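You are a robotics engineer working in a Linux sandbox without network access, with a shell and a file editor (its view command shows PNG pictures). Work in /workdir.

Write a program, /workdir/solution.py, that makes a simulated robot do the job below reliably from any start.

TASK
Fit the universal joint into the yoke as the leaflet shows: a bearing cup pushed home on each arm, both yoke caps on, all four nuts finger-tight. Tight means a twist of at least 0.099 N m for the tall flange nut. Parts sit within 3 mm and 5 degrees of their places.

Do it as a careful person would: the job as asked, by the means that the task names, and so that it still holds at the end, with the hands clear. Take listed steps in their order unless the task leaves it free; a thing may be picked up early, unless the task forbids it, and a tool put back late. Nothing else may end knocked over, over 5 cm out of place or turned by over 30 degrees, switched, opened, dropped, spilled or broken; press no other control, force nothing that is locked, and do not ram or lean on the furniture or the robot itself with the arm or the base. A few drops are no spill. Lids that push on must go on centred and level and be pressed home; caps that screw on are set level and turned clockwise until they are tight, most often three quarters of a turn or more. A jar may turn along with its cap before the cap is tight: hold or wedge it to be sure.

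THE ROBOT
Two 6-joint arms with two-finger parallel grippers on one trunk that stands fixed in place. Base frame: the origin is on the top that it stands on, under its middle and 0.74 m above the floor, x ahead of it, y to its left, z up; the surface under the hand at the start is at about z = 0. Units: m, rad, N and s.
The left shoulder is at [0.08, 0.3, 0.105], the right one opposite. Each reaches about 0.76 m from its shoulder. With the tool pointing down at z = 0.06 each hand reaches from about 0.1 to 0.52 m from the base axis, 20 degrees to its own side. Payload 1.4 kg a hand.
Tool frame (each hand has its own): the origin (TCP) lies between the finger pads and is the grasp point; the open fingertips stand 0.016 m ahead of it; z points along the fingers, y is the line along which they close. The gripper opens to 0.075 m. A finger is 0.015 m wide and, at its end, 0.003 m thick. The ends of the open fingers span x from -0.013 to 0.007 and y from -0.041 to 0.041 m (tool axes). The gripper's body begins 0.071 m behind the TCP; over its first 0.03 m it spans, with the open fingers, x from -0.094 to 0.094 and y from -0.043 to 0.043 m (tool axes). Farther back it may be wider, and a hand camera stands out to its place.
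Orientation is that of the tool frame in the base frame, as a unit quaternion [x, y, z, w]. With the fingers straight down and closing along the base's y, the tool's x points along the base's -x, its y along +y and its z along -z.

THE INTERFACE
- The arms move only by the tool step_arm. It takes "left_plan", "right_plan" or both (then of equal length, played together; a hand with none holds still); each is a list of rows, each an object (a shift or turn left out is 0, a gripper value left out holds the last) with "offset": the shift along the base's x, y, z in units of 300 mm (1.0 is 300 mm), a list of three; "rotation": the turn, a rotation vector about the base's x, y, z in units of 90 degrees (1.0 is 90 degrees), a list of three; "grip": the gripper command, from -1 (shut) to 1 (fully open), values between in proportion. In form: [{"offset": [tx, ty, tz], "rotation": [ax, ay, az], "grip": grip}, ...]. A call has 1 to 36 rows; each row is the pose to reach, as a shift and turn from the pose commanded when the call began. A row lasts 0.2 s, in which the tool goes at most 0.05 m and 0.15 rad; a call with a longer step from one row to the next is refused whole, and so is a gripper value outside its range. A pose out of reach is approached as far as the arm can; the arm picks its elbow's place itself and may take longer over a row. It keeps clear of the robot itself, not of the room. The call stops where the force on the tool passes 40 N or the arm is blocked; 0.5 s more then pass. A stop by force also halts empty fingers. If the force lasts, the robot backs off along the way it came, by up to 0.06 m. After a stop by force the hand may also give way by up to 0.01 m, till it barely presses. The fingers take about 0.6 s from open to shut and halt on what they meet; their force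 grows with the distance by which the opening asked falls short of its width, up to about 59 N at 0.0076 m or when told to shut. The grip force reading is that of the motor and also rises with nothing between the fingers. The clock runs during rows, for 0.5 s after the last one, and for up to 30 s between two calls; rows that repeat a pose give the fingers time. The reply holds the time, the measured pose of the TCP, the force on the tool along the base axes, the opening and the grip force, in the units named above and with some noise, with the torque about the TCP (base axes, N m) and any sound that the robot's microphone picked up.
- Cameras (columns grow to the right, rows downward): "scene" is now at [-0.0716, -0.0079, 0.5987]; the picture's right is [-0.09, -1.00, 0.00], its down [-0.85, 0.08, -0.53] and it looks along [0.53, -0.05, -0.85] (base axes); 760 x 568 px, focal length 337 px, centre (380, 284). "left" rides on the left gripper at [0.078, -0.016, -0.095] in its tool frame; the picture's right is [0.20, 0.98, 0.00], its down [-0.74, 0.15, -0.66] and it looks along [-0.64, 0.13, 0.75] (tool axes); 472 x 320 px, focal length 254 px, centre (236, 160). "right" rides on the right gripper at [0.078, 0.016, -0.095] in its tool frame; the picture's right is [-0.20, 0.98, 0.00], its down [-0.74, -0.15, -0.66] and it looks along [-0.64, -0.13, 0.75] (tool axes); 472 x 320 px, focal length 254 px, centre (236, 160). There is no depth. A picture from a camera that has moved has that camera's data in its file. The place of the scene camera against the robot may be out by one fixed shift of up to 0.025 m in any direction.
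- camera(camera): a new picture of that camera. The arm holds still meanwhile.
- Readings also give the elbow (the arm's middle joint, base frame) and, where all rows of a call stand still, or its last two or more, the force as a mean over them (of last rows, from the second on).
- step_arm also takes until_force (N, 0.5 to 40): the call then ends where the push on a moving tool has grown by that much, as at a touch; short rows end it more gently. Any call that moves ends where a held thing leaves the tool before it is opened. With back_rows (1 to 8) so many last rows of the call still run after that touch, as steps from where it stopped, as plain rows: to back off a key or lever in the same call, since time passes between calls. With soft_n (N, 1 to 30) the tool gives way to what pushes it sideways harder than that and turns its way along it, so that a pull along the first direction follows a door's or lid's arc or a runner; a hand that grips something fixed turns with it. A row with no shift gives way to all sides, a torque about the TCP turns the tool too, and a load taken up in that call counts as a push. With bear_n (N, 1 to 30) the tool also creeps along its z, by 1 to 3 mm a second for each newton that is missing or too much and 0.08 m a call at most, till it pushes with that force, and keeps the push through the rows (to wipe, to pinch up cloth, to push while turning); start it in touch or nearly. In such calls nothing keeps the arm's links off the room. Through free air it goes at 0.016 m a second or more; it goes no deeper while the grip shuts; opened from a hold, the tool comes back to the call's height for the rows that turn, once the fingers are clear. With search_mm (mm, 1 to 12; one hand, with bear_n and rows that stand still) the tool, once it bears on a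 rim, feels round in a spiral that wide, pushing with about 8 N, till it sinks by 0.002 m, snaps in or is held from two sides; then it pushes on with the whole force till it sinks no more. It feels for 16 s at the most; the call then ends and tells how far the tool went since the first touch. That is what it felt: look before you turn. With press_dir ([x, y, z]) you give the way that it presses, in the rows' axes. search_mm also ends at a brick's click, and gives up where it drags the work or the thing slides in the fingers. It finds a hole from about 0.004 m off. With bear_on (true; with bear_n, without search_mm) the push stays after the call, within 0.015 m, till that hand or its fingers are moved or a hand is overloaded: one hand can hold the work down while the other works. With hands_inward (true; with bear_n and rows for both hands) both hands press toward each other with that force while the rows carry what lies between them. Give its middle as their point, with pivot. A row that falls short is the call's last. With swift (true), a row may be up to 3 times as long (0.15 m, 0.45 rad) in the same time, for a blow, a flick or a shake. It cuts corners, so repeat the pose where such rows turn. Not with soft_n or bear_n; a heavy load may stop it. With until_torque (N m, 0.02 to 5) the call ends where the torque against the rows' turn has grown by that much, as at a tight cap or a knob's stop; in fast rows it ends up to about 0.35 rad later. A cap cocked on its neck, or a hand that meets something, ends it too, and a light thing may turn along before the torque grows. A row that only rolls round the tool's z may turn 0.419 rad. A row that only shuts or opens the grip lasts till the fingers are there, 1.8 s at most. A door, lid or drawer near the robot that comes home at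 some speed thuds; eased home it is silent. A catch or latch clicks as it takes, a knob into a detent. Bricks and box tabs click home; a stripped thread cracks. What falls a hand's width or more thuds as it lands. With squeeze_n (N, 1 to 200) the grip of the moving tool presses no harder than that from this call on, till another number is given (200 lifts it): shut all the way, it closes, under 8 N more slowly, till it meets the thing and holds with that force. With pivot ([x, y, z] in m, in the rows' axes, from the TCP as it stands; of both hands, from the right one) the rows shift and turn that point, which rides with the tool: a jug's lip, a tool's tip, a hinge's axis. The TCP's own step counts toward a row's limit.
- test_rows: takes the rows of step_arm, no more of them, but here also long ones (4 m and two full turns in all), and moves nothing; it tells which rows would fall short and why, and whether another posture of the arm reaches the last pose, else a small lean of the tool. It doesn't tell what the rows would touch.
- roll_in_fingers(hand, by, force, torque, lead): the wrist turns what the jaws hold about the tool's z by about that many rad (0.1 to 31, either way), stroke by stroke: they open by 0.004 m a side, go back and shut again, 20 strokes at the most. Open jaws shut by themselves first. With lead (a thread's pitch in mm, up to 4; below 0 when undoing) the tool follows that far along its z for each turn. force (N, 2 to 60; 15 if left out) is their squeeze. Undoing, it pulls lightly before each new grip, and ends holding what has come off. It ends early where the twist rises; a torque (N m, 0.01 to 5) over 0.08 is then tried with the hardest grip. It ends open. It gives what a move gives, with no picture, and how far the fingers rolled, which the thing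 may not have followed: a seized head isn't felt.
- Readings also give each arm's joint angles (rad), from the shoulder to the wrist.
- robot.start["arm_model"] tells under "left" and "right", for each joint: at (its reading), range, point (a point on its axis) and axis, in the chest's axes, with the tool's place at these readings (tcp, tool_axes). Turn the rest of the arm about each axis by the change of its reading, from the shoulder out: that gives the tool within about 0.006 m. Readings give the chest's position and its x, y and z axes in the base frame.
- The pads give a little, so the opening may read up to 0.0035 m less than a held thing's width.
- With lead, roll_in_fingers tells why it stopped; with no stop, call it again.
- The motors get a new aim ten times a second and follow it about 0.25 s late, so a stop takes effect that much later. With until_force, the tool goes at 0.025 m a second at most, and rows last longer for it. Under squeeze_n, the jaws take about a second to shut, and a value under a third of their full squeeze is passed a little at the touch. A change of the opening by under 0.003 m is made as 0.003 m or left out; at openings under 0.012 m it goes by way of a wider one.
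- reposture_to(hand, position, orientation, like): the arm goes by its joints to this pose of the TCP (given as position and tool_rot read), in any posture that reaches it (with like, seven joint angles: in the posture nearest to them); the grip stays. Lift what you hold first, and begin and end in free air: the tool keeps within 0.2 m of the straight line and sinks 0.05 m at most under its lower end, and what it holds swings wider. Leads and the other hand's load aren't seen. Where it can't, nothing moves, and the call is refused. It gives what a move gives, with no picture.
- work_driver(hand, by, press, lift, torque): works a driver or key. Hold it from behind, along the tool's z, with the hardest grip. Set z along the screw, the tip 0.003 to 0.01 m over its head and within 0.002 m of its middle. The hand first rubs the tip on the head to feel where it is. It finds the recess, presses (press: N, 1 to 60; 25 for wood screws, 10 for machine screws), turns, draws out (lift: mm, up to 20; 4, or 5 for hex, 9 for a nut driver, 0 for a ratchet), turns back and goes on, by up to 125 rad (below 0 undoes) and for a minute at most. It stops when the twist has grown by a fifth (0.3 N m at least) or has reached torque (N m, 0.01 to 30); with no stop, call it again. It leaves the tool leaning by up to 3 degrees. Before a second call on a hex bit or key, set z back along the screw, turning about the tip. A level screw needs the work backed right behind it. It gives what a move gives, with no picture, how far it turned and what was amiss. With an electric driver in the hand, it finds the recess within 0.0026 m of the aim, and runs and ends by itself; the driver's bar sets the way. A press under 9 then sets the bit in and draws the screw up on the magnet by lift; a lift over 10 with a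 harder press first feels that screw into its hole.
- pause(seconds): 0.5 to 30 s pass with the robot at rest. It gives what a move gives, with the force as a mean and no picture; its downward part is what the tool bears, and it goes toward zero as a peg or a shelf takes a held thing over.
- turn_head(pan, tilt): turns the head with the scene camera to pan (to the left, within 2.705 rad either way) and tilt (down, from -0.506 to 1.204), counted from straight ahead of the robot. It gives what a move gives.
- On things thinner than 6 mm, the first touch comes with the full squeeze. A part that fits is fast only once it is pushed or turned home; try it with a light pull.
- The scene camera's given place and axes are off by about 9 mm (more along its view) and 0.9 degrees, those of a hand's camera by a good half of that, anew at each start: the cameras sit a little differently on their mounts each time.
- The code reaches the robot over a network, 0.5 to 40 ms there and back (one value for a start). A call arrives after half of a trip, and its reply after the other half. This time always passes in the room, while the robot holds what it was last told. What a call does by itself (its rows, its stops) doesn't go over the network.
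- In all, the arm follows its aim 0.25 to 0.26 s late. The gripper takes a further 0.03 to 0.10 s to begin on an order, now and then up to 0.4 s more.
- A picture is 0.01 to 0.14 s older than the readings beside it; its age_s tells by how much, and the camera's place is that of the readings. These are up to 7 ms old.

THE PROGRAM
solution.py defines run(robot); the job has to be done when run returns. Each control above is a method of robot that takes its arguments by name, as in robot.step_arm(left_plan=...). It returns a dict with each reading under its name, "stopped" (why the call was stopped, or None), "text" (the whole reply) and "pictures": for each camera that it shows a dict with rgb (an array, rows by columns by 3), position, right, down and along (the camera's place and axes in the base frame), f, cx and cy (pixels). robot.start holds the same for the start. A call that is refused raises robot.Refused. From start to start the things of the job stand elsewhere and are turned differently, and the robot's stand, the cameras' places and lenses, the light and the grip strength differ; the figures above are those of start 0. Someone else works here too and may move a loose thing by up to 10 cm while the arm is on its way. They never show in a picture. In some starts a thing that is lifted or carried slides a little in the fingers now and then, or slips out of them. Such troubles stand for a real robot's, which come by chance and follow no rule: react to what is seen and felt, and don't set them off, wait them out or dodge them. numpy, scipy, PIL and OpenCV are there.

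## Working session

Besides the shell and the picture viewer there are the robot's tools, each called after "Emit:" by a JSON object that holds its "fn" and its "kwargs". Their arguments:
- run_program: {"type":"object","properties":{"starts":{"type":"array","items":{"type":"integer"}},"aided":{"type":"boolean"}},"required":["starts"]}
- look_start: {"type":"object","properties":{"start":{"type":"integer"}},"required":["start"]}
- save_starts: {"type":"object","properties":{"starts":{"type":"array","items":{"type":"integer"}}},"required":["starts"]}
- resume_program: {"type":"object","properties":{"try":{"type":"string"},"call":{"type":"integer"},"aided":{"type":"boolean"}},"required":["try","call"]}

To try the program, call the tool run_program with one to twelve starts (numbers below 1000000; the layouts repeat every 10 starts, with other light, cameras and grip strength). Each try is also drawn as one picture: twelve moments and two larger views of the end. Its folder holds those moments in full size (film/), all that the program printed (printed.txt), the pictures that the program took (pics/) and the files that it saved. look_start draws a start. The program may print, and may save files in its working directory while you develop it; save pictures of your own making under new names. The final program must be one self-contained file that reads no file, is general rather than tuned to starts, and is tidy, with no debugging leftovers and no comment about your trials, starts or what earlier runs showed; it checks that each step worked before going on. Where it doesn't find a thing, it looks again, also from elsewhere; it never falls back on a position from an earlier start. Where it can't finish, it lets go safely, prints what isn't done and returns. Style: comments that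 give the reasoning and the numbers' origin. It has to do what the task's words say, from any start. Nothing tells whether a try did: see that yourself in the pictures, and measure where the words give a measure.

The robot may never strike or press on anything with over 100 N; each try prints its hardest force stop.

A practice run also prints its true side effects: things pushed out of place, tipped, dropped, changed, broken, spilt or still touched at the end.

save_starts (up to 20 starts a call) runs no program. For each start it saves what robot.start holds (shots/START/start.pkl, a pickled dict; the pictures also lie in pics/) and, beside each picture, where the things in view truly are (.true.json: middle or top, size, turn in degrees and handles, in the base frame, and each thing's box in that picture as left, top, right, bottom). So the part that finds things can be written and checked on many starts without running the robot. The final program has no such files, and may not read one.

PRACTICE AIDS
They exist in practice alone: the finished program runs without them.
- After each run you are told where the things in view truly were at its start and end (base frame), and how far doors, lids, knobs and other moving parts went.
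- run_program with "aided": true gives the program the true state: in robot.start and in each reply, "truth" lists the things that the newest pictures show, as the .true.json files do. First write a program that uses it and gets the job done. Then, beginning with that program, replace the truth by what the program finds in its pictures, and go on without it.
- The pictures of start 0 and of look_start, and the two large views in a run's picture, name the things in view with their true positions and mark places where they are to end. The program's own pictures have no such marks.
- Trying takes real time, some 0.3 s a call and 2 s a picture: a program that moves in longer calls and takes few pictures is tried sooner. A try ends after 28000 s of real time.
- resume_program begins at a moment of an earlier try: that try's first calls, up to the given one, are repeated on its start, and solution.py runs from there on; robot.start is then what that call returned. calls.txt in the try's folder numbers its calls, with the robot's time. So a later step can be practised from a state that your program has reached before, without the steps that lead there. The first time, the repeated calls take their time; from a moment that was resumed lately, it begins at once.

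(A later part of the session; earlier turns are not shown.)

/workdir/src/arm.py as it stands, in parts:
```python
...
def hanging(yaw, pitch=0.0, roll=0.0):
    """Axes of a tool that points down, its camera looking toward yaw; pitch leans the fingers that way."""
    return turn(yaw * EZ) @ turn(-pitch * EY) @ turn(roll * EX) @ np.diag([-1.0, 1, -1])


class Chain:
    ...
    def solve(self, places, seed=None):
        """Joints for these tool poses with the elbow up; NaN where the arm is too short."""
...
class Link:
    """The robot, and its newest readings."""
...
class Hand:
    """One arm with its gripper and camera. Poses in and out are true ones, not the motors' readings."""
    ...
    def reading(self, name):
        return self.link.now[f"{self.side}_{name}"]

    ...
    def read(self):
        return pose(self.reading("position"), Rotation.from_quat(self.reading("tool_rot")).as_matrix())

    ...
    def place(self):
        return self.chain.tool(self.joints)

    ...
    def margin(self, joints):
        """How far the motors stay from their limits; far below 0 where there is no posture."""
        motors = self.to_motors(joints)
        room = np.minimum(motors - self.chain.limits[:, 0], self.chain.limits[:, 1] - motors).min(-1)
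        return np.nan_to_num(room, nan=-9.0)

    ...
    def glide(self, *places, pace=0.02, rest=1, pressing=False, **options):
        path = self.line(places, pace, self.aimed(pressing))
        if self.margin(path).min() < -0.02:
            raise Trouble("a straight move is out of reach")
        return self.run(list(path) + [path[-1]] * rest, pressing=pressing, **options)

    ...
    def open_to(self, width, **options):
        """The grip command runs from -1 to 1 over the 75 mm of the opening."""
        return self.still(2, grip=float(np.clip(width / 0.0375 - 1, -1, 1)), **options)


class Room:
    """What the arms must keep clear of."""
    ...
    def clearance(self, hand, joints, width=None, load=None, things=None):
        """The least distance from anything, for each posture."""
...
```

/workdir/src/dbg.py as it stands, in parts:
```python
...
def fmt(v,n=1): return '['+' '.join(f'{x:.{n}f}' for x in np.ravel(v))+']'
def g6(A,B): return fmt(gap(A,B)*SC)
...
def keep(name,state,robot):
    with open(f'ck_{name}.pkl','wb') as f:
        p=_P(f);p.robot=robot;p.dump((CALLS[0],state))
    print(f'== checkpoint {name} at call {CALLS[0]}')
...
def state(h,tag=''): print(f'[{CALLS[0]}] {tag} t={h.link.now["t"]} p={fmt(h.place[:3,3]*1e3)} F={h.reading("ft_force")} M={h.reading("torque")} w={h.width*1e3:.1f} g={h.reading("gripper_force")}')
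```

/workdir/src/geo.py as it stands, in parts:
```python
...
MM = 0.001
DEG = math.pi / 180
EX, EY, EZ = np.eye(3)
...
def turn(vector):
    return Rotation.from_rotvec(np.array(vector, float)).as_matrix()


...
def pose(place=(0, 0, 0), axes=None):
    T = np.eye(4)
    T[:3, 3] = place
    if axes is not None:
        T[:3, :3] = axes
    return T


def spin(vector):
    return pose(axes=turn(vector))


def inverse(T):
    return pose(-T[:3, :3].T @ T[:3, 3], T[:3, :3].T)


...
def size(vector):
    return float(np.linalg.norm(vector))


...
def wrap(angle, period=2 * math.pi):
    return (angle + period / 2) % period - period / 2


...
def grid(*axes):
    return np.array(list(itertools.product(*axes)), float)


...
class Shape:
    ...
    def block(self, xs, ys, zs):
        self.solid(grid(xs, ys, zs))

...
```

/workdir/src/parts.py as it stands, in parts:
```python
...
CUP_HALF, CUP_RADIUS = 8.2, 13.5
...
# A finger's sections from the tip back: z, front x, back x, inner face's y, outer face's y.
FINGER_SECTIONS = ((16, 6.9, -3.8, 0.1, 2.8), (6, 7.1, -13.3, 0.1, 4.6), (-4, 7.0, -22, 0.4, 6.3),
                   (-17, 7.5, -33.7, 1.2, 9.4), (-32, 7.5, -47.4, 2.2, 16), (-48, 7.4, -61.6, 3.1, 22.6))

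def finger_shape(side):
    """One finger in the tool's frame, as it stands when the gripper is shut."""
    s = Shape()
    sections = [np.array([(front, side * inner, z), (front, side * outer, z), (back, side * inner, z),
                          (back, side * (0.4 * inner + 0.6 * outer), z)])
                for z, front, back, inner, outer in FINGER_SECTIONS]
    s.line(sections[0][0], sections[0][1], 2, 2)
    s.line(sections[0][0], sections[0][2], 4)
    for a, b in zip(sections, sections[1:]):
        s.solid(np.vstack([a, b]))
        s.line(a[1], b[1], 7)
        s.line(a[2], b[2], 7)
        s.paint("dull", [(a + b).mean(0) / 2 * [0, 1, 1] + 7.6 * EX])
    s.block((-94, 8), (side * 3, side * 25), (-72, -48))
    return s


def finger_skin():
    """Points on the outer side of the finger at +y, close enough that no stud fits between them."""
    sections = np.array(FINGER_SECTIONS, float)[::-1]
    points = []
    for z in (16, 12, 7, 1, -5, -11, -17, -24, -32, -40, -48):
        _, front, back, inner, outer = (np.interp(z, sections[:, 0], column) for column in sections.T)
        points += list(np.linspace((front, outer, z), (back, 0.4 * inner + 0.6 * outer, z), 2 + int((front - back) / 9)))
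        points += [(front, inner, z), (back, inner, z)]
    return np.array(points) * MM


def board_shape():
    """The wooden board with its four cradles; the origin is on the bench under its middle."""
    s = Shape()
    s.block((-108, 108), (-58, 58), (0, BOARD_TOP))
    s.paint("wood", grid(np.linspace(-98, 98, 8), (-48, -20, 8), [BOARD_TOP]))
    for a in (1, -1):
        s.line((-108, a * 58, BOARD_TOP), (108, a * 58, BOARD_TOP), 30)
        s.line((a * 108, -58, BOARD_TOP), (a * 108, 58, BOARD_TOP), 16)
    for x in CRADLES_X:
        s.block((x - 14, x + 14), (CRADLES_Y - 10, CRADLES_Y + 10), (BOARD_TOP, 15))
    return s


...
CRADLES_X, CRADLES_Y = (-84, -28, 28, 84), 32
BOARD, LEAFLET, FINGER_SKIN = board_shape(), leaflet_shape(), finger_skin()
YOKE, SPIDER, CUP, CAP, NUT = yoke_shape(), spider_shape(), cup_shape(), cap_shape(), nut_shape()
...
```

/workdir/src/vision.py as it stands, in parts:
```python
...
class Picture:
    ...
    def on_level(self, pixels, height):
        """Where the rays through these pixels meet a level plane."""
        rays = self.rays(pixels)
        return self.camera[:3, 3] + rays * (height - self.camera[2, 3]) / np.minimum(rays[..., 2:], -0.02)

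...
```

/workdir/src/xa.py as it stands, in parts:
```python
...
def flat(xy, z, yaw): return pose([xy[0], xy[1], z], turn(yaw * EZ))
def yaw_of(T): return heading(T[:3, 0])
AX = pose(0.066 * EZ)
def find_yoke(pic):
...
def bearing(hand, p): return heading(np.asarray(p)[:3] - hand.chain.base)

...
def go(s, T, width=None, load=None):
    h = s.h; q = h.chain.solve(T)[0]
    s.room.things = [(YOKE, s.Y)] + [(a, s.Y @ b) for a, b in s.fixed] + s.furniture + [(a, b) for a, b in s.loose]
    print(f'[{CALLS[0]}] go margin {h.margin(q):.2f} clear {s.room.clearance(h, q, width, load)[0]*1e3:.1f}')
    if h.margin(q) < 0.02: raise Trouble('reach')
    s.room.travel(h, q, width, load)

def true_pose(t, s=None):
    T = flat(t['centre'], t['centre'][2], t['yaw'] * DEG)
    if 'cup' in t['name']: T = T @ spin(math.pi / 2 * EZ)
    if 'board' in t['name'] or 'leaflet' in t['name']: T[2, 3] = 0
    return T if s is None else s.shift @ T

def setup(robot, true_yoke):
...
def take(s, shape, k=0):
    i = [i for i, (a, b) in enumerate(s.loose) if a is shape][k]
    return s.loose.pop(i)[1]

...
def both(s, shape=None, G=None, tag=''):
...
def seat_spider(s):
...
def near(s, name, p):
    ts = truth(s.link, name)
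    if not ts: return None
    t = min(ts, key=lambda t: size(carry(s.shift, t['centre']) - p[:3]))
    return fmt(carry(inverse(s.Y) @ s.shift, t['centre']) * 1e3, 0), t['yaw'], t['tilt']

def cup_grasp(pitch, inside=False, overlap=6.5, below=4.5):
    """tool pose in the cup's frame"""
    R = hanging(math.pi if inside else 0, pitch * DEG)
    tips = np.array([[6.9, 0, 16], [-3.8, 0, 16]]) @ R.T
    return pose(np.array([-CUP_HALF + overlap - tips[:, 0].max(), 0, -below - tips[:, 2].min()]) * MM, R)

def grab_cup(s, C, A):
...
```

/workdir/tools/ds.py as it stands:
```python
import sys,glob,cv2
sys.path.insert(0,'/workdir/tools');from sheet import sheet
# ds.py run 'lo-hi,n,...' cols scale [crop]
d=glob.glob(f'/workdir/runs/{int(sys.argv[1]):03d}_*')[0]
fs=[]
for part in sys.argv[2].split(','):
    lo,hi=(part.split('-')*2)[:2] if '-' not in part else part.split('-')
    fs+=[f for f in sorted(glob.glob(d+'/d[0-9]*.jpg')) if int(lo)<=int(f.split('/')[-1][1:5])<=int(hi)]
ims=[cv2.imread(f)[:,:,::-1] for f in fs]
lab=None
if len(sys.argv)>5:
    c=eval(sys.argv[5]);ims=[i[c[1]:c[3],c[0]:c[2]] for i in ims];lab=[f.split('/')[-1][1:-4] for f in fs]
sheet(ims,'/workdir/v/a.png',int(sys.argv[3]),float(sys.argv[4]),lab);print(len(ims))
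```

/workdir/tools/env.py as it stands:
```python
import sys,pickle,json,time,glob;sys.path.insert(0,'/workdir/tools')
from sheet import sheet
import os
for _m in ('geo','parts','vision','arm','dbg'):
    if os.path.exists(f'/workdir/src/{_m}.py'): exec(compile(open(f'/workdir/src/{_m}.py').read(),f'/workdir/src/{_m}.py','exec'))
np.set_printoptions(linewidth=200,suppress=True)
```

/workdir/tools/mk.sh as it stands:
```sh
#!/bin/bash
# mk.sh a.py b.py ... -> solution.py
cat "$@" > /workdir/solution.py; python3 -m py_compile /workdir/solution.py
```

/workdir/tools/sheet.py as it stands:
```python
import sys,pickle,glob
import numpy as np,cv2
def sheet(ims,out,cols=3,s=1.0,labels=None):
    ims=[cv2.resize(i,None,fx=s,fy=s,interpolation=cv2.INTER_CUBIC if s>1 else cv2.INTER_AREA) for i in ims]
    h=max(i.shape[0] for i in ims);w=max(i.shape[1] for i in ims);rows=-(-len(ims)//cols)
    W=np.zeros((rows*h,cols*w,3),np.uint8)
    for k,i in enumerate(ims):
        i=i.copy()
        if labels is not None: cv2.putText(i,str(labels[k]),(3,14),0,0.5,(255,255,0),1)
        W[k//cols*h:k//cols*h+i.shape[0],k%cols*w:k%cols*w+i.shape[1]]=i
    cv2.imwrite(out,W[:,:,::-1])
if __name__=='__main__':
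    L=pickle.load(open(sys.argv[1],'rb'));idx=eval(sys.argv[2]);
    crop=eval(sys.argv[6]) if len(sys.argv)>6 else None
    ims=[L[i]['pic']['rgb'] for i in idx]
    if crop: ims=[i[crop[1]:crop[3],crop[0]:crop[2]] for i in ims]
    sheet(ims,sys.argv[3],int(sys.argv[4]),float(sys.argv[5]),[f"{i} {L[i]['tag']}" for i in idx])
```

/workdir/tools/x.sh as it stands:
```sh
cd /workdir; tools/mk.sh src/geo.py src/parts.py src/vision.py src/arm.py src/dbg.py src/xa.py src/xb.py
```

View /workdir/v/a.png

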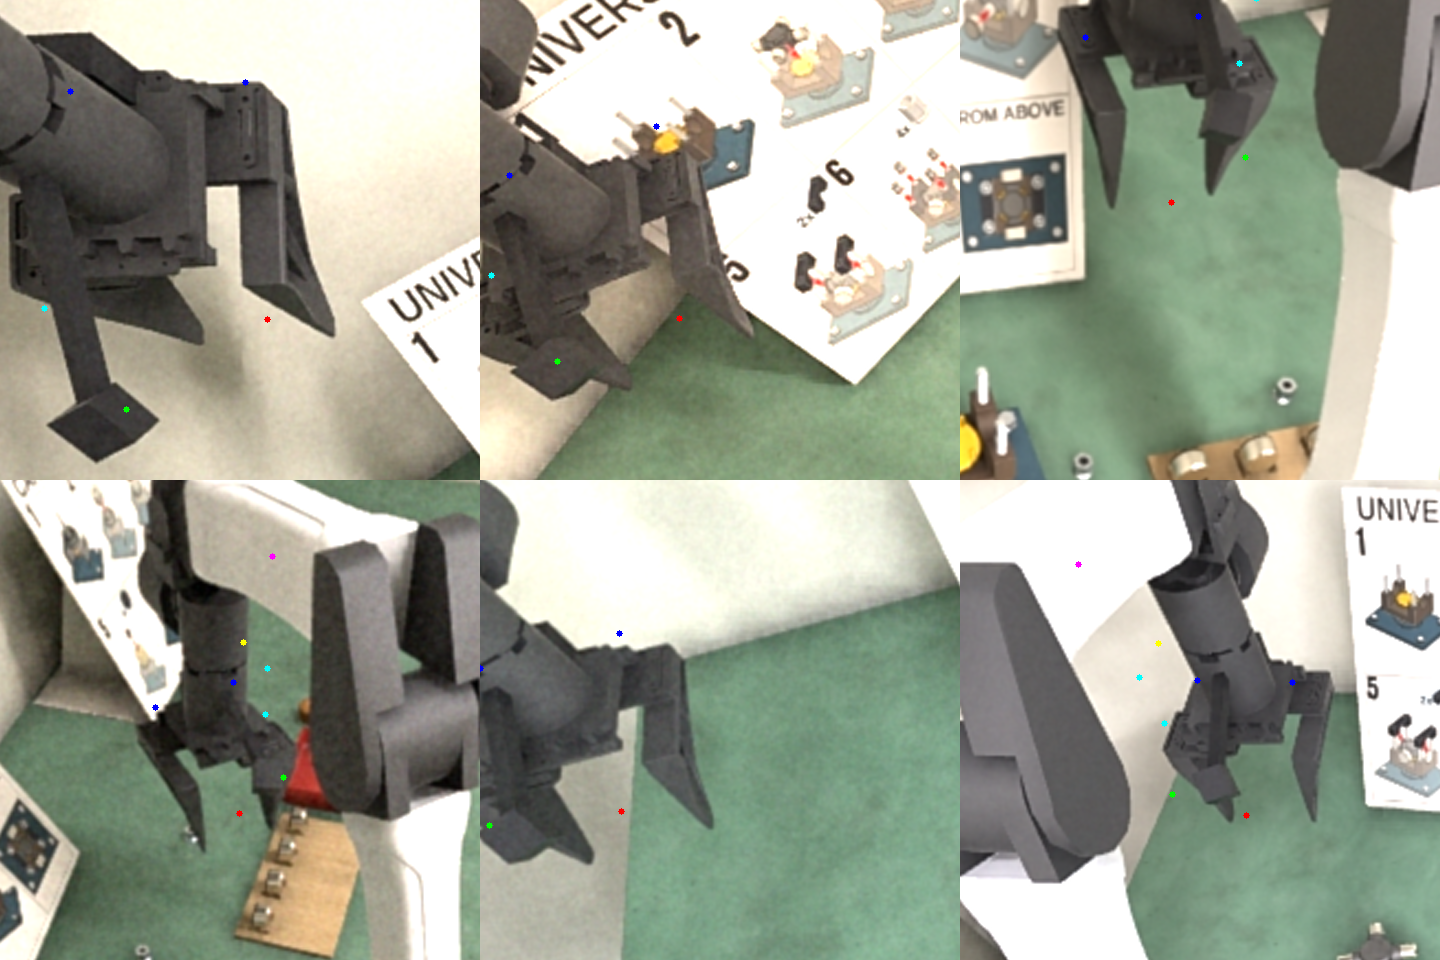

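```bash
cd /workdir && ls runs/012_start9/pics | tr '\n' ' '; python3 tools/ds.py 12 39,41,45,63 2 1.7 '(270,150,670,430)'
```

```text
000_left.json 000_left.png 000_right.json 000_right.png 000_scene.json 000_scene.png 002_right.json 002_right.png 005_right.json 005_right.png 007_right.json 007_right.png 009_right.json 009_right.png 012_right.json 012_right.png 014_right.json 014_right.png 017_right.json 017_right.png 019_right.json 019_right.png 024_right.json 024_right.png 026_right.json 026_right.png 029_right.json 029_right.png 031_right.json 031_right.png 033_right.json 033_right.png 035_right.json 035_right.png 038_right.json 038_right.png 041_right.json 041_right.png 044_right.json 044_right.png 046_right.json 046_right.png 048_right.json 048_right.png 053_right.json 053_right.png 056_right.json 056_right.png 058_right.json 058_right.png 060_right.json 060_right.png 062_right.json 062_right.png 065_right.json 065_right.png 067_right.json 067_right.png 069_right.json 069_right.png 071_right.json 071_right.png 074_right.json 074_right.png 4
```

View /workdir/v/a.png

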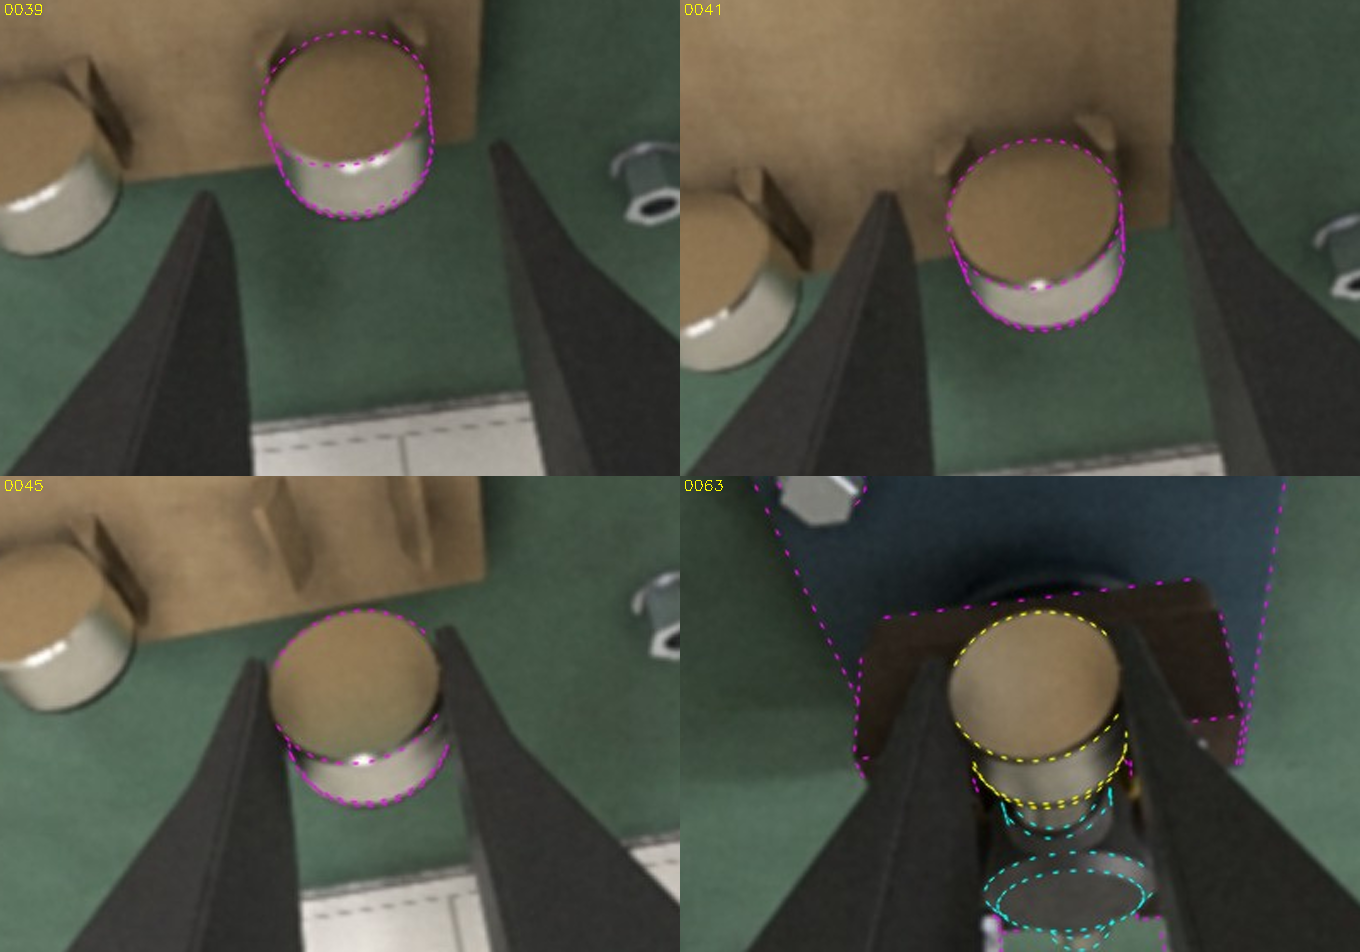

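```bash
cd /workdir && python3 - <<'EOF'
s=open('src/parts.py').read()
s=s.replace('''((16, 6.9, -3.8, 0.1, 2.8), (6, 7.1, -13.3, 0.1, 4.6), (-4, 7.0, -22, 0.4, 6.3),
                   (-17, 7.5, -33.7, 1.2, 9.4), (-32, 7.5, -47.4, 2.2, 16), (-48, 7.4, -61.6, 3.1, 22.6))''',
'''((14.8, 5.9, -4.8, 0.1, 2.8), (4.8, 6.1, -14.3, 0.1, 4.6), (-5.2, 6, -23, 0.4, 6.3),
                   (-18.2, 6.5, -34.7, 1.2, 9.4), (-33.2, 6.5, -48.4, 2.2, 16), (-49.2, 6.4, -62.6, 3.1, 22.6))''')
s=s.replace("/ 2 * [0, 1, 1] + 7.6 * EX","/ 2 * [0, 1, 1] + 6.6 * EX").replace("s.block((-94, 8), (side * 3, side * 25), (-72, -48))","s.block((-94, 7), (side * 3, side * 25), (-72, -49))")
a=s.index("def finger_skin");b=s.index("def board_shape")
s=s[:a]+'''def finger_skin():
    """Points on the finger at +y, close enough together that no stud fits between them.

    It is taken as a plain wedge, a little fuller than it looks.
    """
    points = []
    for z in (16, 12, 7, 1, -5, -11, -17, -24, -32, -40, -48):
        back, outer = np.interp(z, (-48, 16), (-62, -4)), np.interp(z, (-48, 16), (22, 3))
        points += list(np.linspace((6.5, outer, z), (back, outer, z), 2 + int((6.5 - back) / 9)))
        points += [(6.5, 0, z), (back, 0, z)]
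    return np.array(points) * MM


'''+s[b:]
s=s.replace("(CRADLES_Y - 10, CRADLES_Y + 10)","(CRADLES_Y - 13, CRADLES_Y + 13)")
open('src/parts.py','w').write(s)
s=open('src/xa.py').read()
s=s.replace("tips = np.array([[6.9, 0, 16], [-3.8, 0, 16]]) @ R.T","tips = np.array([[6.5, 0, 16], [-4, 0, 16]]) @ R.T")
open('src/xa.py','w').write(s)
EOF
cat > tools/t4.py <<'EOF'
exec(open('tools/env.py').read());exec(open('src/xa.py').read())
class R: pass
LAY={}
for i in range(10):
    Ys=[]
    for j in range(4):
        st=pickle.load(open(f'shots/{i+10*j}/start.pkl','rb'));pic=Picture(st['pictures']['scene'])
        tr=json.load(open(glob.glob(f'shots/{i+10*j}/pics/*scene*.true.json')[0]))['things']
        try:Y,sc,sh=find_yoke(pic)
        except Exception as e: print(i,j,'fail');continue
        d=[np.array(t['centre'])-pic.on_level([(t['box'][0]+t['box'][2])/2-.5,(t['box'][1]+t['box'][3])/2-.5],t['centre'][2]) for t in tr if t['name'].split()[-1] in('nut','cup','spider','cap')]
        Ys.append(np.r_[Y[:2,3]+np.median(d,0)[:2],wrap(yaw_of(Y)+1.3,math.pi)-1.3,sc,sh])
    y=np.median(Ys,0);Y=flat(y,0,y[2]);LAY[i]=Y
    r=R();r.start=st;L=Link(r);h=Hand(L,'right');l=Hand(L,'left');room=Room([h]);room.things=[(YOKE,Y)]+[(LEAFLET,true_pose(t)) for t in tr if 'joint leaflet' in t['name']]
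    b=bearing(h,Y[:3,3]);print(i,fmt(y[:2]*1e3,0),round(y[2]/DEG),'r',round(size((Y[:3,3]-h.chain.base)[:2]),3),'bearing',round(b/DEG),'scores',fmt(np.array(Ys)[:,3],2))
    for k in range(4):
        seat=Y@AX@spin(k*math.pi/2*EZ)@pose([0.0322,0,0],turn(math.pi*EZ));ok=[]
        for inside,p in [(True,p) for p in(-5,0,15,30)]+[(False,p) for p in(0,15,30,37,44)]:
            A=cup_grasp(p,inside,below=3.5);q=h.chain.solve([seat@pose([-d*MM,0,0])@A for d in(10,30)])
            if h.margin(q).min()>0.05: ok.append(f"{'in' if inside else 'out'}{p}:{room.clearance(h,q,0.027).min()*1e3:.0f}")
        print('    ','saddle' if k%2==0 else 'free  ',round(wrap(y[2]+k*math.pi/2-b)/DEG),*ok)
pickle.dump(LAY,open('v/lay.pkl','wb'))
EOF
python3 tools/t4.py
```

```text
0 [225 -120] -45 r 0.245 bearing 47 scores [0.29 0.28 0.29 0.28]
     saddle -92 in-5:3 in0:3 in15:0 in30:-3 out0:-3 out15:-2
     free   -2 in-5:11 in0:11 in15:8 in30:1
     saddle 88 in-5:3 in0:3 in15:0 in30:-3 out0:-3 out15:-2
     free   178 out0:3 out15:-5 out30:-20 out37:-20 out44:-20
1 [226 -120] -45 r 0.245 bearing 47 scores [0.30 0.31 0.30 0.31]
     saddle -92 in-5:3 in0:3 in15:0 in30:-3 out0:-3 out15:-2
     free   -2 in-5:11 in0:11 in15:8 in30:1
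     saddle 88 in-5:3 in0:3 in15:0 in30:-3 out0:-3 out15:-2
     free   178 out0:3 out15:-2 out30:-20 out37:-20 out44:-20
2 [274 -95] -89 r 0.296 bearing 44 scores [0.37 0.37 0.37 0.37]
     saddle -133 in-5:3 out0:-3 out15:-2 out30:1 out37:3 out44:4
     free   -43 in-5:11 in0:11 in15:8 in30:1
     saddle 47 in-5:3 in0:3 in15:0 in30:-3
     free   137 out0:3 out15:6 out30:10 out37:11 out44:11Traceback (most recent call last):
  File "/workdir/tools/t4.py", line 11, in <module>
    d=[np.array(t['centre'])-pic.on_level([(t['box'][0]+t['box'][2])/2-.5,(t['box'][1]+t['box'][3])/2-.5],t['centre'][2]) for t in tr if t['name'].split()[-1] in('nut','cup','spider','cap')]
                                            ~^^^^^^^
KeyError: 'box'
```

```bash
cd /workdir && sed -i "s/for t in tr if t\['name'\].split()\[-1\] in('nut','cup','spider','cap')\]/for t in tr if 'box' in t and t['name'].split()[-1] in('nut','cup','spider','cap')]/" tools/t4.py && python3 tools/t4.py | tail -n +16
```

```text
3 [227 -193] -45 r 0.198 bearing 33 scores [0.24 0.26 0.25 0.26]
     saddle -78 in-5:3 in0:3 in15:0 in30:-3 out0:-3
     free   12 in-5:11 in0:11 in15:8 in30:1
     saddle 102 in-5:3 in0:3 in15:0 in30:-3 out0:-3 out15:-2 out30:1
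     free   -168 out0:3 out15:-16 out30:-20 out37:-20 out44:-20
4 [275 -41] -89 r 0.336 bearing 50 scores [0.33 0.37 0.33 0.35]
     saddle -139 out0:-3 out15:-2 out30:1 out37:3 out44:4
     free   -49 in-5:11 in0:11 in15:8 in30:1
     saddle 41 in-5:3 in0:3 in15:0 in30:-3
     free   131 in-5:11 out0:3 out15:6 out30:10 out37:11 out44:11
5 [276 -43] -90 r 0.336 bearing 50 scores [0.38 0.38 0.34 0.37]
     saddle -140 out0:-3 out15:-2 out30:1 out37:3 out44:4
     free   -50 in-5:11 in0:11 in15:8 in30:1
     saddle 40 in-5:3 in0:3 in15:0 in30:-3
     free   130 in-5:11 out0:3 out15:6 out30:10 out37:11 out44:11
6 [225 -195] -90 r 0.196 bearing 33 scores [0.35 0.34 0.34 0.36]
     saddle -122 in-5:3 in0:3 in15:0 out0:-3 out15:-2 out30:1 out37:3
     free   -32 in-5:11 in0:11 in15:8 in30:1
     saddle 58 in-5:3 in0:3 in15:0 in30:-3
     free   148 out0:3 out15:6 out30:10 out37:11 out44:11
7 [276 -44] -90 r 0.335 bearing 50 scores [0.39 0.40 0.36 0.38]
     saddle -139 out0:-3 out15:-2 out30:1 out37:3 out44:4
     free   -49 in-5:11 in0:11 in15:8 in30:1
     saddle 41 in-5:3 in0:3 in15:0 in30:-3
     free   131 in-5:11 out0:3 out15:6 out30:10 out37:11 out44:11
8 [275 -42] -91 r 0.336 bearing 50 scores [0.38 0.36 0.35 0.34]
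     saddle -141 out0:-3 out15:-2 out30:1 out37:3 out44:4
     free   -51 in-5:11 in0:11 in15:8 in30:1
     saddle 39 in-5:3 in0:3 in15:0 in30:-3
     free   129 in-5:11 in0:11 out0:3 out15:6 out30:10 out37:11 out44:11
9 [275 -145] -90 r 0.265 bearing 36 scores [0.35 0.28 0.36 0.34]
     saddle -126 in-5:3 in0:3 out0:-3 out15:-2 out30:1 out37:3 out44:4
     free   -36 in-5:11 in0:11 in15:8 in30:1
     saddle 54 in-5:3 in0:3 in15:0 in30:-3
     free   144 out0:3 out15:6 out30:10 out37:11 out44:11
```

```bash
cd /workdir && cat >> src/xa.py <<'EOF'

def push_pose(lean, twist):
    """closed fingers behind the cup, in the cup's frame"""
    R = hanging(0, lean * DEG) @ turn(twist * DEG * EZ)
    tips = grid((-4, 6.5), (-3, 3), [16]) @ R.T
    front = tips[tips[:, 0] > tips[:, 0].max() - 0.5].mean(0)
    return pose((np.array([-CUP_HALF, 0, 0]) - front) * MM, R)

def cup_seat(s, k): return s.Y @ AX @ spin(k * math.pi / 2 * EZ) @ pose([0.0322, 0, 0], turn(math.pi * EZ))
def yo(s, T): return g6(np.eye(4), inverse(s.Y) @ T)
EOF
cat > src/xb.py <<'EOF'
def run(robot):
    s = setup(robot, [0.274, -0.145]); h = s.h; link = s.link
    seat_spider(s)
    keep('spider', s, robot)
    A = cup_grasp(40, overlap=9, below=3.5)
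    G = grab_cup(s, take(s, CUP), A)
    seat = cup_seat(s, 0)
    out = lambda d, up=0.4: seat @ pose([-d * MM, 0, up * MM]) @ inverse(G)
    go(s, out(35), load=(CUP, G))
    G = both(s, CUP, G, tag=f'front')
    for d in (24, 20, 20):
        h.glide(out(d), rest=2, pace=0.01)
        G = both(s, CUP, G, tag=f'd{d}')
        print('   miss', g6(np.eye(4), inverse(seat) @ h.place @ G), near(s, 'cup', seat[:3, 3]))
    s.G, s.seat = G, seat
    keep('front', s, robot)
    for d in (13, 10, 7, 4):
        h.glide(out(d), rest=2, pace=0.003, pressing=d < 13); state(h)
        G2 = both(s, CUP, G, tag=f'd{d}')
        print('   miss', g6(np.eye(4), inverse(seat) @ h.place @ G2), near(s, 'cup', seat[:3, 3]), near(s, 'spider', seat[:3, 3]))
    s.G = G2
    keep('on', s, robot)
    h.glide(out(9), pressing=True)
    h.open_to(0.033)
    h.glide(seat @ pose([-0.02, 0, 0.01]) @ inverse(seat) @ h.place)
    both(s); print(near(s, 'cup', seat[:3, 3]), near(s, 'spider', seat[:3, 3]))
    keep('free', s, robot)
    B = push_pose(25, 90)
    if h.margin(h.chain.solve(seat @ B))[0] < 0.1: B = push_pose(25, -90)
    s.fixed.append((CUP, inverse(s.Y) @ seat @ pose([-0.01, 0, 0])))
    go(s, seat @ pose([-0.025, 0, 0]) @ B, 0)
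    s.fixed.pop()
    both(s)
    for d in (16, 10, 5, 0, -4, -8, -12, -16, -20):
        h.glide(seat @ pose([-d * MM, 0, 0]) @ B, pace=0.004, pressing=d < 16); state(h)
        both(s, tag=f'p{d}'); print('   at', fmt((inverse(seat) @ h.place @ inverse(B))[:3, 3] * 1e3), near(s, 'cup', seat[:3, 3]), near(s, 'spider', seat[:3, 3]))
    h.glide(seat @ pose([-0.025, 0, 0]) @ B, pressing=True)
    both(s); print(near(s, 'cup', seat[:3, 3]), near(s, 'spider', seat[:3, 3]))
    keep('pushed', s, robot)
EOF
bash tools/x.sh
```

```text
(no output)
```

Emit:
{"fn": "run_program", "kwargs": {"starts": [9], "aided": true}}

```text
start 9: the program crashed; ended at 40 s after 33 calls; force stops 0; side effects: none; picture: runs/013_start9/film.png
truly, at the start (base frame, m): new joint spider middle [0.357, -0.038, 0.012], turned 80.0 degrees; bearing cup middle [0.305, -0.289, 0.022], turned -86.0 degrees; bearing cup middle [0.309, -0.345, 0.022], turned -86.0 degrees; bearing cup middle [0.314, -0.401, 0.022], turned -86.0 degrees; yoke cap middle [0.409, 0.051, 0.01], turned 40.0 degrees; yoke cap middle [0.182, 0.176, 0.01], turned 135.0 degrees; tall flange nut middle [0.199, -0.201, 0.007], turned -51.0 degrees; tall flange nut middle [0.132, -0.164, 0.007], turned 67.0 degrees; tall flange nut middle [0.352, -0.221, 0.007], turned -88.0 degrees; joint parts board middle [0.28, -0.376, 0.008], turned -86.0 degrees; universal joint leaflet middle [0.589, -0.161, 0.133], turned -83.0 degrees; scrap tray middle [0.275, -0.61, 0.015], turned -90.0 degrees
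truly, at the end (base frame, m): new joint spider middle [0.275, -0.144, 0.066], turned 91.0 degrees; bearing cup middle [0.305, -0.289, 0.022], turned -86.0 degrees; bearing cup middle [0.309, -0.345, 0.022], turned -86.0 degrees; bearing cup middle [0.314, -0.401, 0.022], turned -86.0 degrees; yoke cap middle [0.409, 0.051, 0.01], turned 40.0 degrees; yoke cap middle [0.182, 0.176, 0.01], turned 135.0 degrees; tall flange nut middle [0.199, -0.201, 0.007], turned -51.0 degrees; tall flange nut middle [0.155, -0.44, 0.007], turned 170.0 degrees; tall flange nut middle [0.132, -0.164, 0.007], turned 67.0 degrees; tall flange nut middle [0.352, -0.221, 0.007], turned -88.0 degrees; joint parts board middle [0.28, -0.376, 0.008], turned -86.0 degrees; universal joint leaflet middle [0.589, -0.161, 0.133], turned -83.0 degrees
yoke [259.6 -157.7 0.0 -0.1 -0.0 -89.9] 0.35019439458847046 0.710721082681328
[0] go margin 0.41 clear 45.1
0 share 0.89 431 [14.6 2.8 -9.5 -1.9 2.9 0.6]
[2] go margin 0.21 clear 34.6
1 share 0.9 457 [-0.9 -0.9 6.8 -0.1 0.3 -0.2]
[4] go margin 0.48 clear 25.3
3 share 0.91 389 [0.4 0.8 0.6 0.0 -0.1 -0.1]
[6] go margin 0.12 clear 18.5
4 share 0.89 460 [-0.6 -0.1 -0.2 0.4 0.3 0.0]
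[8] go margin 0.32 clear 31.3
6 share 0.9 379 [0.0 0.6 0.4 0.2 0.1 0.2]
[10] go margin 0.09 clear 27.2
7 share 0.9 435 [-0.5 1.5 0.2 0.2 -0.3 0.2]
errors [-0.0 -0.3 -0.2 -3.3 0.6 0.6 -0.0 0.2 0.4 1.3 0.4 -0.0] Y [290.4 -145.9 0.0 -0.1 -0.0 -90.1]
[12] go margin 0.10 clear 45.1
[14] locate score 0.23 share 0.80 n 254 [-1.5 1.3 0.2 0.1 -0.0 0.4]
[16] locate score 0.23 share 0.80 n 248 [0.1 0.4 0.5 0.1 -0.2 0.0]
[20] go margin 0.05 clear 15.7
[22] over yoke 0.85 n 305 [-1.1 -1.4 0.4 0.1 0.5 0.0] held 0.46 n 225 [-1.4 0.2 0.4 2.4 -2.6 -0.2]
[24] z30 yoke 0.88 n 339 [-0.3 0.2 0.2 -0.1 0.0 0.0] held 0.48 n 223 [0.3 -0.5 0.7 -0.2 -1.9 -1.1]
[26] z18 yoke 0.87 n 367 [-0.9 0.9 0.0 -0.0 -0.1 0.2] held 0.45 n 226 [0.4 -0.2 -0.7 -0.8 -0.0 -0.5]
[28] z18 yoke 0.86 n 377 [0.4 -0.1 0.1 -0.1 -0.1 0.1] held 0.48 n 232 [0.2 -0.1 -0.3 -1.2 -1.3 -0.1]
   [29] step_arm stopped in row 4 (right hand): the held thing left the tool; the commanded pose is now the measured one ['stopped in row 4 (right hand): the held thing left the tool; the commanded pose is now the measured one']
[30] z3 yoke 0.87 n 373 [-0.0 0.9 -0.1 0.3 0.0 -0.0] held 0.50 n 200 [-2.5 0.7 1.4 -0.5 2.1 0.7]
[32] z-2 yoke 0.87 n 376 [0.7 -0.2 -0.9 -0.1 0.2 -0.1] held 0.78 n 193 [-2.2 0.3 2.7 1.7 0.4 0.3]
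Traceback (most recent call last):
  File "solution.py", line 1162, in run
    seat_spider(s)
    ~~~~~~~~~~~^^^
  File "solution.py", line 1118, in seat_spider
    h.glide(pose(0.05 * EZ) @ h.place)
    ~~~~~~~^^^^^^^^^^^^^^^^^^^^^^^^^^^
  File "solution.py", line 826, in glide
    raise Trouble("a straight move is out of reach")
<run_path>.Trouble: a straight move is out of reach
```

```bash
cd /workdir && sed -n '/checkpoint spider/,/\[74\]/p' runs/013_start9/printed.txt | cut -c1-200
```

```text
(no output)
```

```bash
cd /workdir && python3 tools/ds.py 13 16,22,28,30 2 1.5 '(250,100,700,430)'
```

```text
4
```

View /workdir/v/a.png

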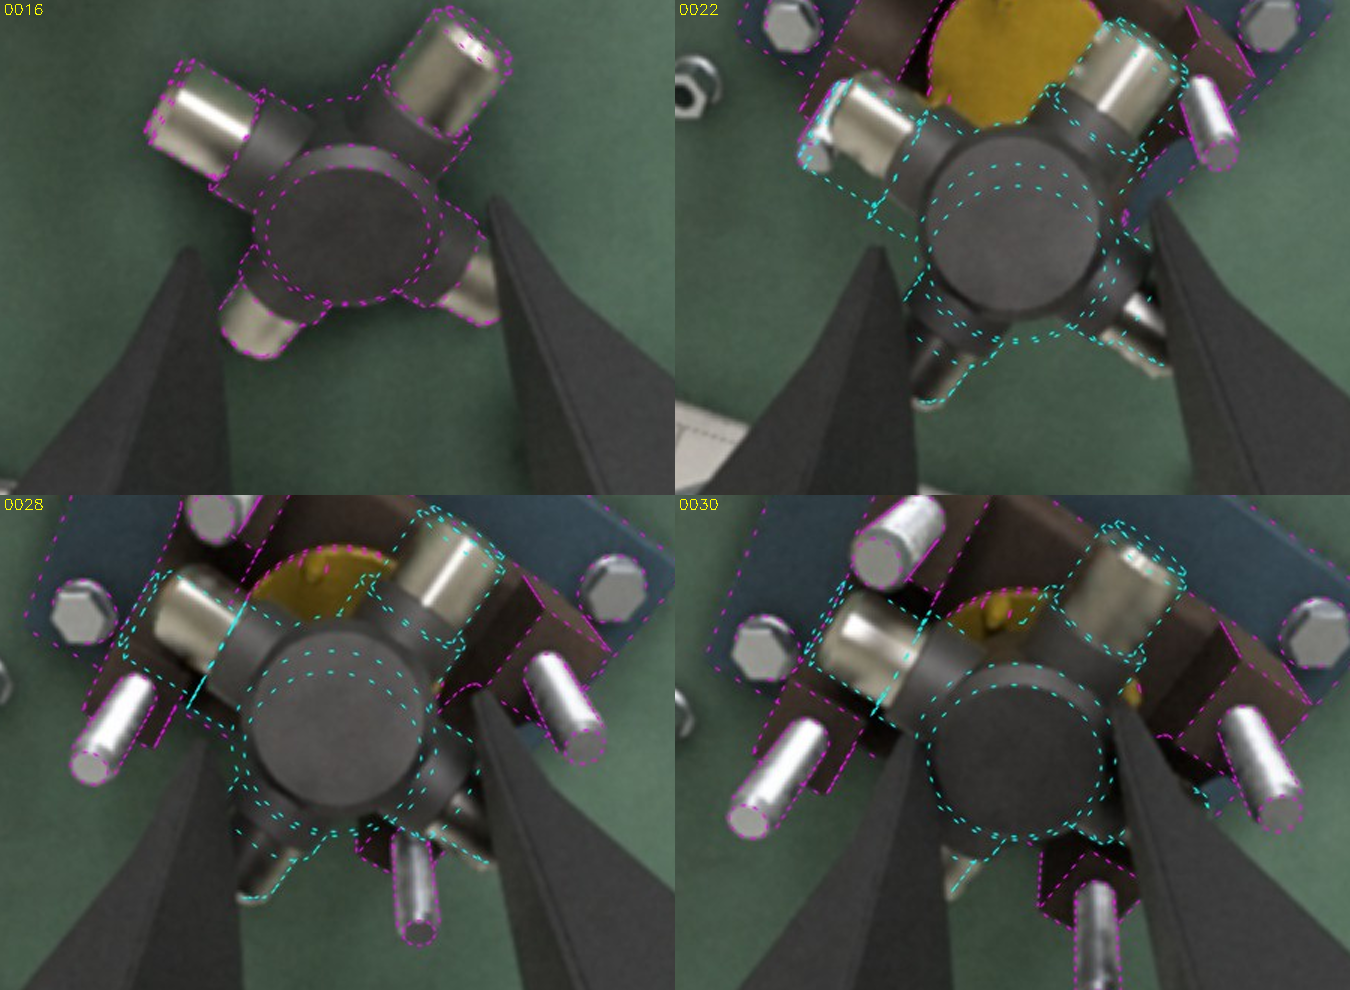

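```bash
cd /workdir && cat > src/xb.py <<'EOF'
def run(robot):
    s = setup(robot, [0.274, -0.145]); h = s.h; link = s.link
    keep('cal', s, robot)
    top = s.Y @ pose([0, 0, 0.0535])
    for pitch, roll in ((0, 0), (15, 0), (30, 0), (45, 0), (-15, 0), (-30, 0), (-42, 0), (0, 20)):
        R = hanging(yaw_of(s.Y) + math.pi / 2, pitch * DEG, roll * DEG)
        tips = grid((-7.5, 7.5), (-3, 3), [16]) @ R.T * MM
        T = pose(top[:3, 3] - [tips[:, 0].mean(), tips[:, 1].mean(), tips[:, 2].min()], R)
        try:
            go(s, pose(0.02 * EZ) @ T, 0.0)
            both(s)
            h.glide(pose(0.008 * EZ) @ T, pace=0.005)
            for dz in (-3, -7):
                h.glide(pose(dz * MM * EZ) @ T, pace=0.003, pressing=True); both(s)
                print('TOUCH', pitch, roll, dz, 'tcp above disc', fmt((h.place[2, 3] - 0.0535) * 1e3, 2), 'down in tool', fmt(h.place[:3, :3].T @ -EZ, 3), h.reading('ft_force'), h.width)
            h.glide(pose(0.02 * EZ) @ T, pressing=True)
        except Trouble as e: print('skip', pitch, roll, e)
EOF
bash tools/x.sh
```

```text
(no output)
```

Emit:
{"fn": "run_program", "kwargs": {"starts": [9], "aided": true}}

```text
start 9: the program ran to its end; ended at 65 s after 60 calls; force stops 0; side effects: none; picture: runs/014_start9/film.png
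truly, at the start (base frame, m): new joint spider middle [0.357, -0.038, 0.012], turned 80.0 degrees; bearing cup middle [0.305, -0.289, 0.022], turned -86.0 degrees; bearing cup middle [0.309, -0.345, 0.022], turned -86.0 degrees; bearing cup middle [0.314, -0.401, 0.022], turned -86.0 degrees; yoke cap middle [0.409, 0.051, 0.01], turned 40.0 degrees; yoke cap middle [0.182, 0.176, 0.01], turned 135.0 degrees; tall flange nut middle [0.199, -0.201, 0.007], turned -51.0 degrees; tall flange nut middle [0.132, -0.164, 0.007], turned 67.0 degrees; tall flange nut middle [0.352, -0.221, 0.007], turned -88.0 degrees; joint parts board middle [0.28, -0.376, 0.008], turned -86.0 degrees; universal joint leaflet middle [0.589, -0.161, 0.133], turned -83.0 degrees; scrap tray middle [0.275, -0.61, 0.015], turned -90.0 degrees
truly, at the end (base frame, m): new joint spider middle [0.357, -0.038, 0.012], turned 80.0 degrees; bearing cup middle [0.305, -0.289, 0.022], turned -86.0 degrees; bearing cup middle [0.309, -0.345, 0.022], turned -86.0 degrees; bearing cup middle [0.314, -0.401, 0.022], turned -86.0 degrees; bearing cup middle [0.318, -0.457, 0.022], turned -86.0 degrees; yoke cap middle [0.409, 0.051, 0.01], turned 40.0 degrees; yoke cap middle [0.182, 0.176, 0.01], turned 135.0 degrees; tall flange nut middle [0.199, -0.201, 0.007], turned -51.0 degrees; tall flange nut middle [0.132, -0.164, 0.007], turned 67.0 degrees; tall flange nut middle [0.352, -0.221, 0.007], turned -88.0 degrees; joint parts board middle [0.28, -0.376, 0.008], turned -86.0 degrees; universal joint leaflet middle [0.589, -0.161, 0.133], turned -83.0 degrees
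e 0.9 436 [-0.4 0.6 0.4 0.1 -0.3 0.3]
errors [0.0 -0.5 -0.1 -3.3 0.7 0.6 0.0 0.5 0.6 1.9 -0.0 -0.0] Y [289.9 -145.6 0.0 -0.1 -0.0 -90.1]
== checkpoint cal at call 12
[12] go margin 0.29 clear 11.4
[14]  yoke 0.90 n 450 [0.1 -0.1 -0.2 -0.0 -0.1 -0.2] 
[17]  yoke 0.92 n 416 [-0.2 0.3 0.0 0.1 -0.0 0.1] 
TOUCH 0 0 -3 tcp above disc [15.75] down in tool [-0.003 0.002 1.000] [2.4, 1.6, 7.7] 0.0
[19]  yoke 0.91 n 415 [-0.6 0.4 -0.6 -0.1 0.0 0.2] 
TOUCH 0 0 -7 tcp above disc [15.77] down in tool [0.002 -0.004 1.000] [4.8, 0.7, 17.9] 0.0
[20] go margin 0.50 clear 11.6
[22]  yoke 0.93 n 428 [0.1 0.2 0.9 -0.1 -0.1 -0.0] 
[25]  yoke 0.89 n 397 [0.3 -0.3 -0.4 0.0 0.0 -0.0] 
TOUCH 15 0 -3 tcp above disc [17.00] down in tool [0.258 0.001 0.966] [1.7, 0.3, 10.0] 0.0
[27]  yoke 0.91 n 395 [-0.2 -0.3 -0.7 -0.2 0.2 -0.0] 
TOUCH 15 0 -7 tcp above disc [16.99] down in tool [0.262 -0.002 0.965] [-3.1, -1.4, 18.3] 0.0
[28] go margin 0.70 clear 12.0
[30]  yoke 0.91 n 401 [0.3 0.1 0.9 0.2 -0.1 -0.2] 
[33]  yoke 0.83 n 391 [-0.0 -0.1 -0.5 -0.2 0.0 -0.1] 
TOUCH 30 0 -3 tcp above disc [17.18] down in tool [0.510 -0.006 0.860] [-1.1, 0.7, 9.0] 0.0
[35]  yoke 0.83 n 391 [0.2 -0.7 -1.4 -0.1 0.3 -0.0] 
TOUCH 30 0 -7 tcp above disc [17.09] down in tool [0.518 -0.006 0.855] [-3.7, -0.9, 19.2] 0.0
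[36] go margin 0.65 clear 12.8
[38]  yoke 0.84 n 389 [-0.5 1.2 1.9 0.3 -0.4 0.1] 
[41]  yoke 0.74 n 376 [0.7 -0.6 -0.8 -0.1 -0.1 0.0] 
TOUCH 45 0 -3 tcp above disc [16.04] down in tool [0.712 0.001 0.702] [-5.1, 0.9, 11.4] 0.0
[43]  yoke 0.55 n 375 [0.0 -1.1 -1.7 0.1 2.0 -0.1] 
TOUCH 45 0 -7 tcp above disc [14.71] down in tool [0.737 0.006 0.676] [-13.4, -0.1, 22.5] 0.0
[44] go margin 0.04 clear 13.3
[46]  yoke 0.88 n 488 [-1.6 -0.5 -0.2 -0.8 -1.4 1.4] 
[49]  yoke 0.89 n 459 [-0.9 1.0 -0.4 -0.1 -0.0 0.3] 
TOUCH -15 0 -3 tcp above disc [17.00] down in tool [-0.266 -0.008 0.964] [4.9, 1.0, 4.9] 0.0
[51]  yoke 0.90 n 459 [0.1 0.2 -0.7 -0.0 0.1 0.0] 
TOUCH -15 0 -7 tcp above disc [16.95] down in tool [-0.262 -0.012 0.965] [8.5, 1.3, 16.0] 0.0
[52] go margin -0.19 clear 13.6
skip -30 0 reach
[52] go margin -0.38 clear 13.9
skip -42 0 reach
[52] go margin 0.46 clear 5.9
[54]  yoke 0.91 n 446 [2.2 -0.6 0.2 0.2 -0.4 -0.3] 
[57]  yoke 0.93 n 405 [0.1 0.1 -0.2 -0.1 0.0 0.1] 
TOUCH 0 20 -3 tcp above disc [15.56] down in tool [0.006 -0.356 0.935] [2.9, 0.4, 8.0] 0.0
[59]  yoke 0.92 n 407 [-0.7 0.5 -0.7 -0.1 0.0 0.2] 
TOUCH 0 20 -7 tcp above disc [15.47] down in tool [0.002 -0.368 0.930] [1.1, -2.1, 13.8] 0.0
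```

```bash
cd /workdir && grep -E "TOUCH|skip" runs/014_start9/printed.txt | cut -c1-200
```

```text
TOUCH 0 0 -3 tcp above disc [15.75] down in tool [-0.003 0.002 1.000] [2.4, 1.6, 7.7] 0.0
TOUCH 0 0 -7 tcp above disc [15.77] down in tool [0.002 -0.004 1.000] [4.8, 0.7, 17.9] 0.0
TOUCH 15 0 -3 tcp above disc [17.00] down in tool [0.258 0.001 0.966] [1.7, 0.3, 10.0] 0.0
TOUCH 15 0 -7 tcp above disc [16.99] down in tool [0.262 -0.002 0.965] [-3.1, -1.4, 18.3] 0.0
TOUCH 30 0 -3 tcp above disc [17.18] down in tool [0.510 -0.006 0.860] [-1.1, 0.7, 9.0] 0.0
TOUCH 30 0 -7 tcp above disc [17.09] down in tool [0.518 -0.006 0.855] [-3.7, -0.9, 19.2] 0.0
TOUCH 45 0 -3 tcp above disc [16.04] down in tool [0.712 0.001 0.702] [-5.1, 0.9, 11.4] 0.0
TOUCH 45 0 -7 tcp above disc [14.71] down in tool [0.737 0.006 0.676] [-13.4, -0.1, 22.5] 0.0
TOUCH -15 0 -3 tcp above disc [17.00] down in tool [-0.266 -0.008 0.964] [4.9, 1.0, 4.9] 0.0
TOUCH -15 0 -7 tcp above disc [16.95] down in tool [-0.262 -0.012 0.965] [8.5, 1.3, 16.0] 0.0
skip -30 0 reach
skip -42 0 reach
TOUCH 0 20 -3 tcp above disc [15.56] down in tool [0.006 -0.356 0.935] [2.9, 0.4, 8.0] 0.0
TOUCH 0 20 -7 tcp above disc [15.47] down in tool [0.002 -0.368 0.930] [1.1, -2.1, 13.8] 0.0
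```

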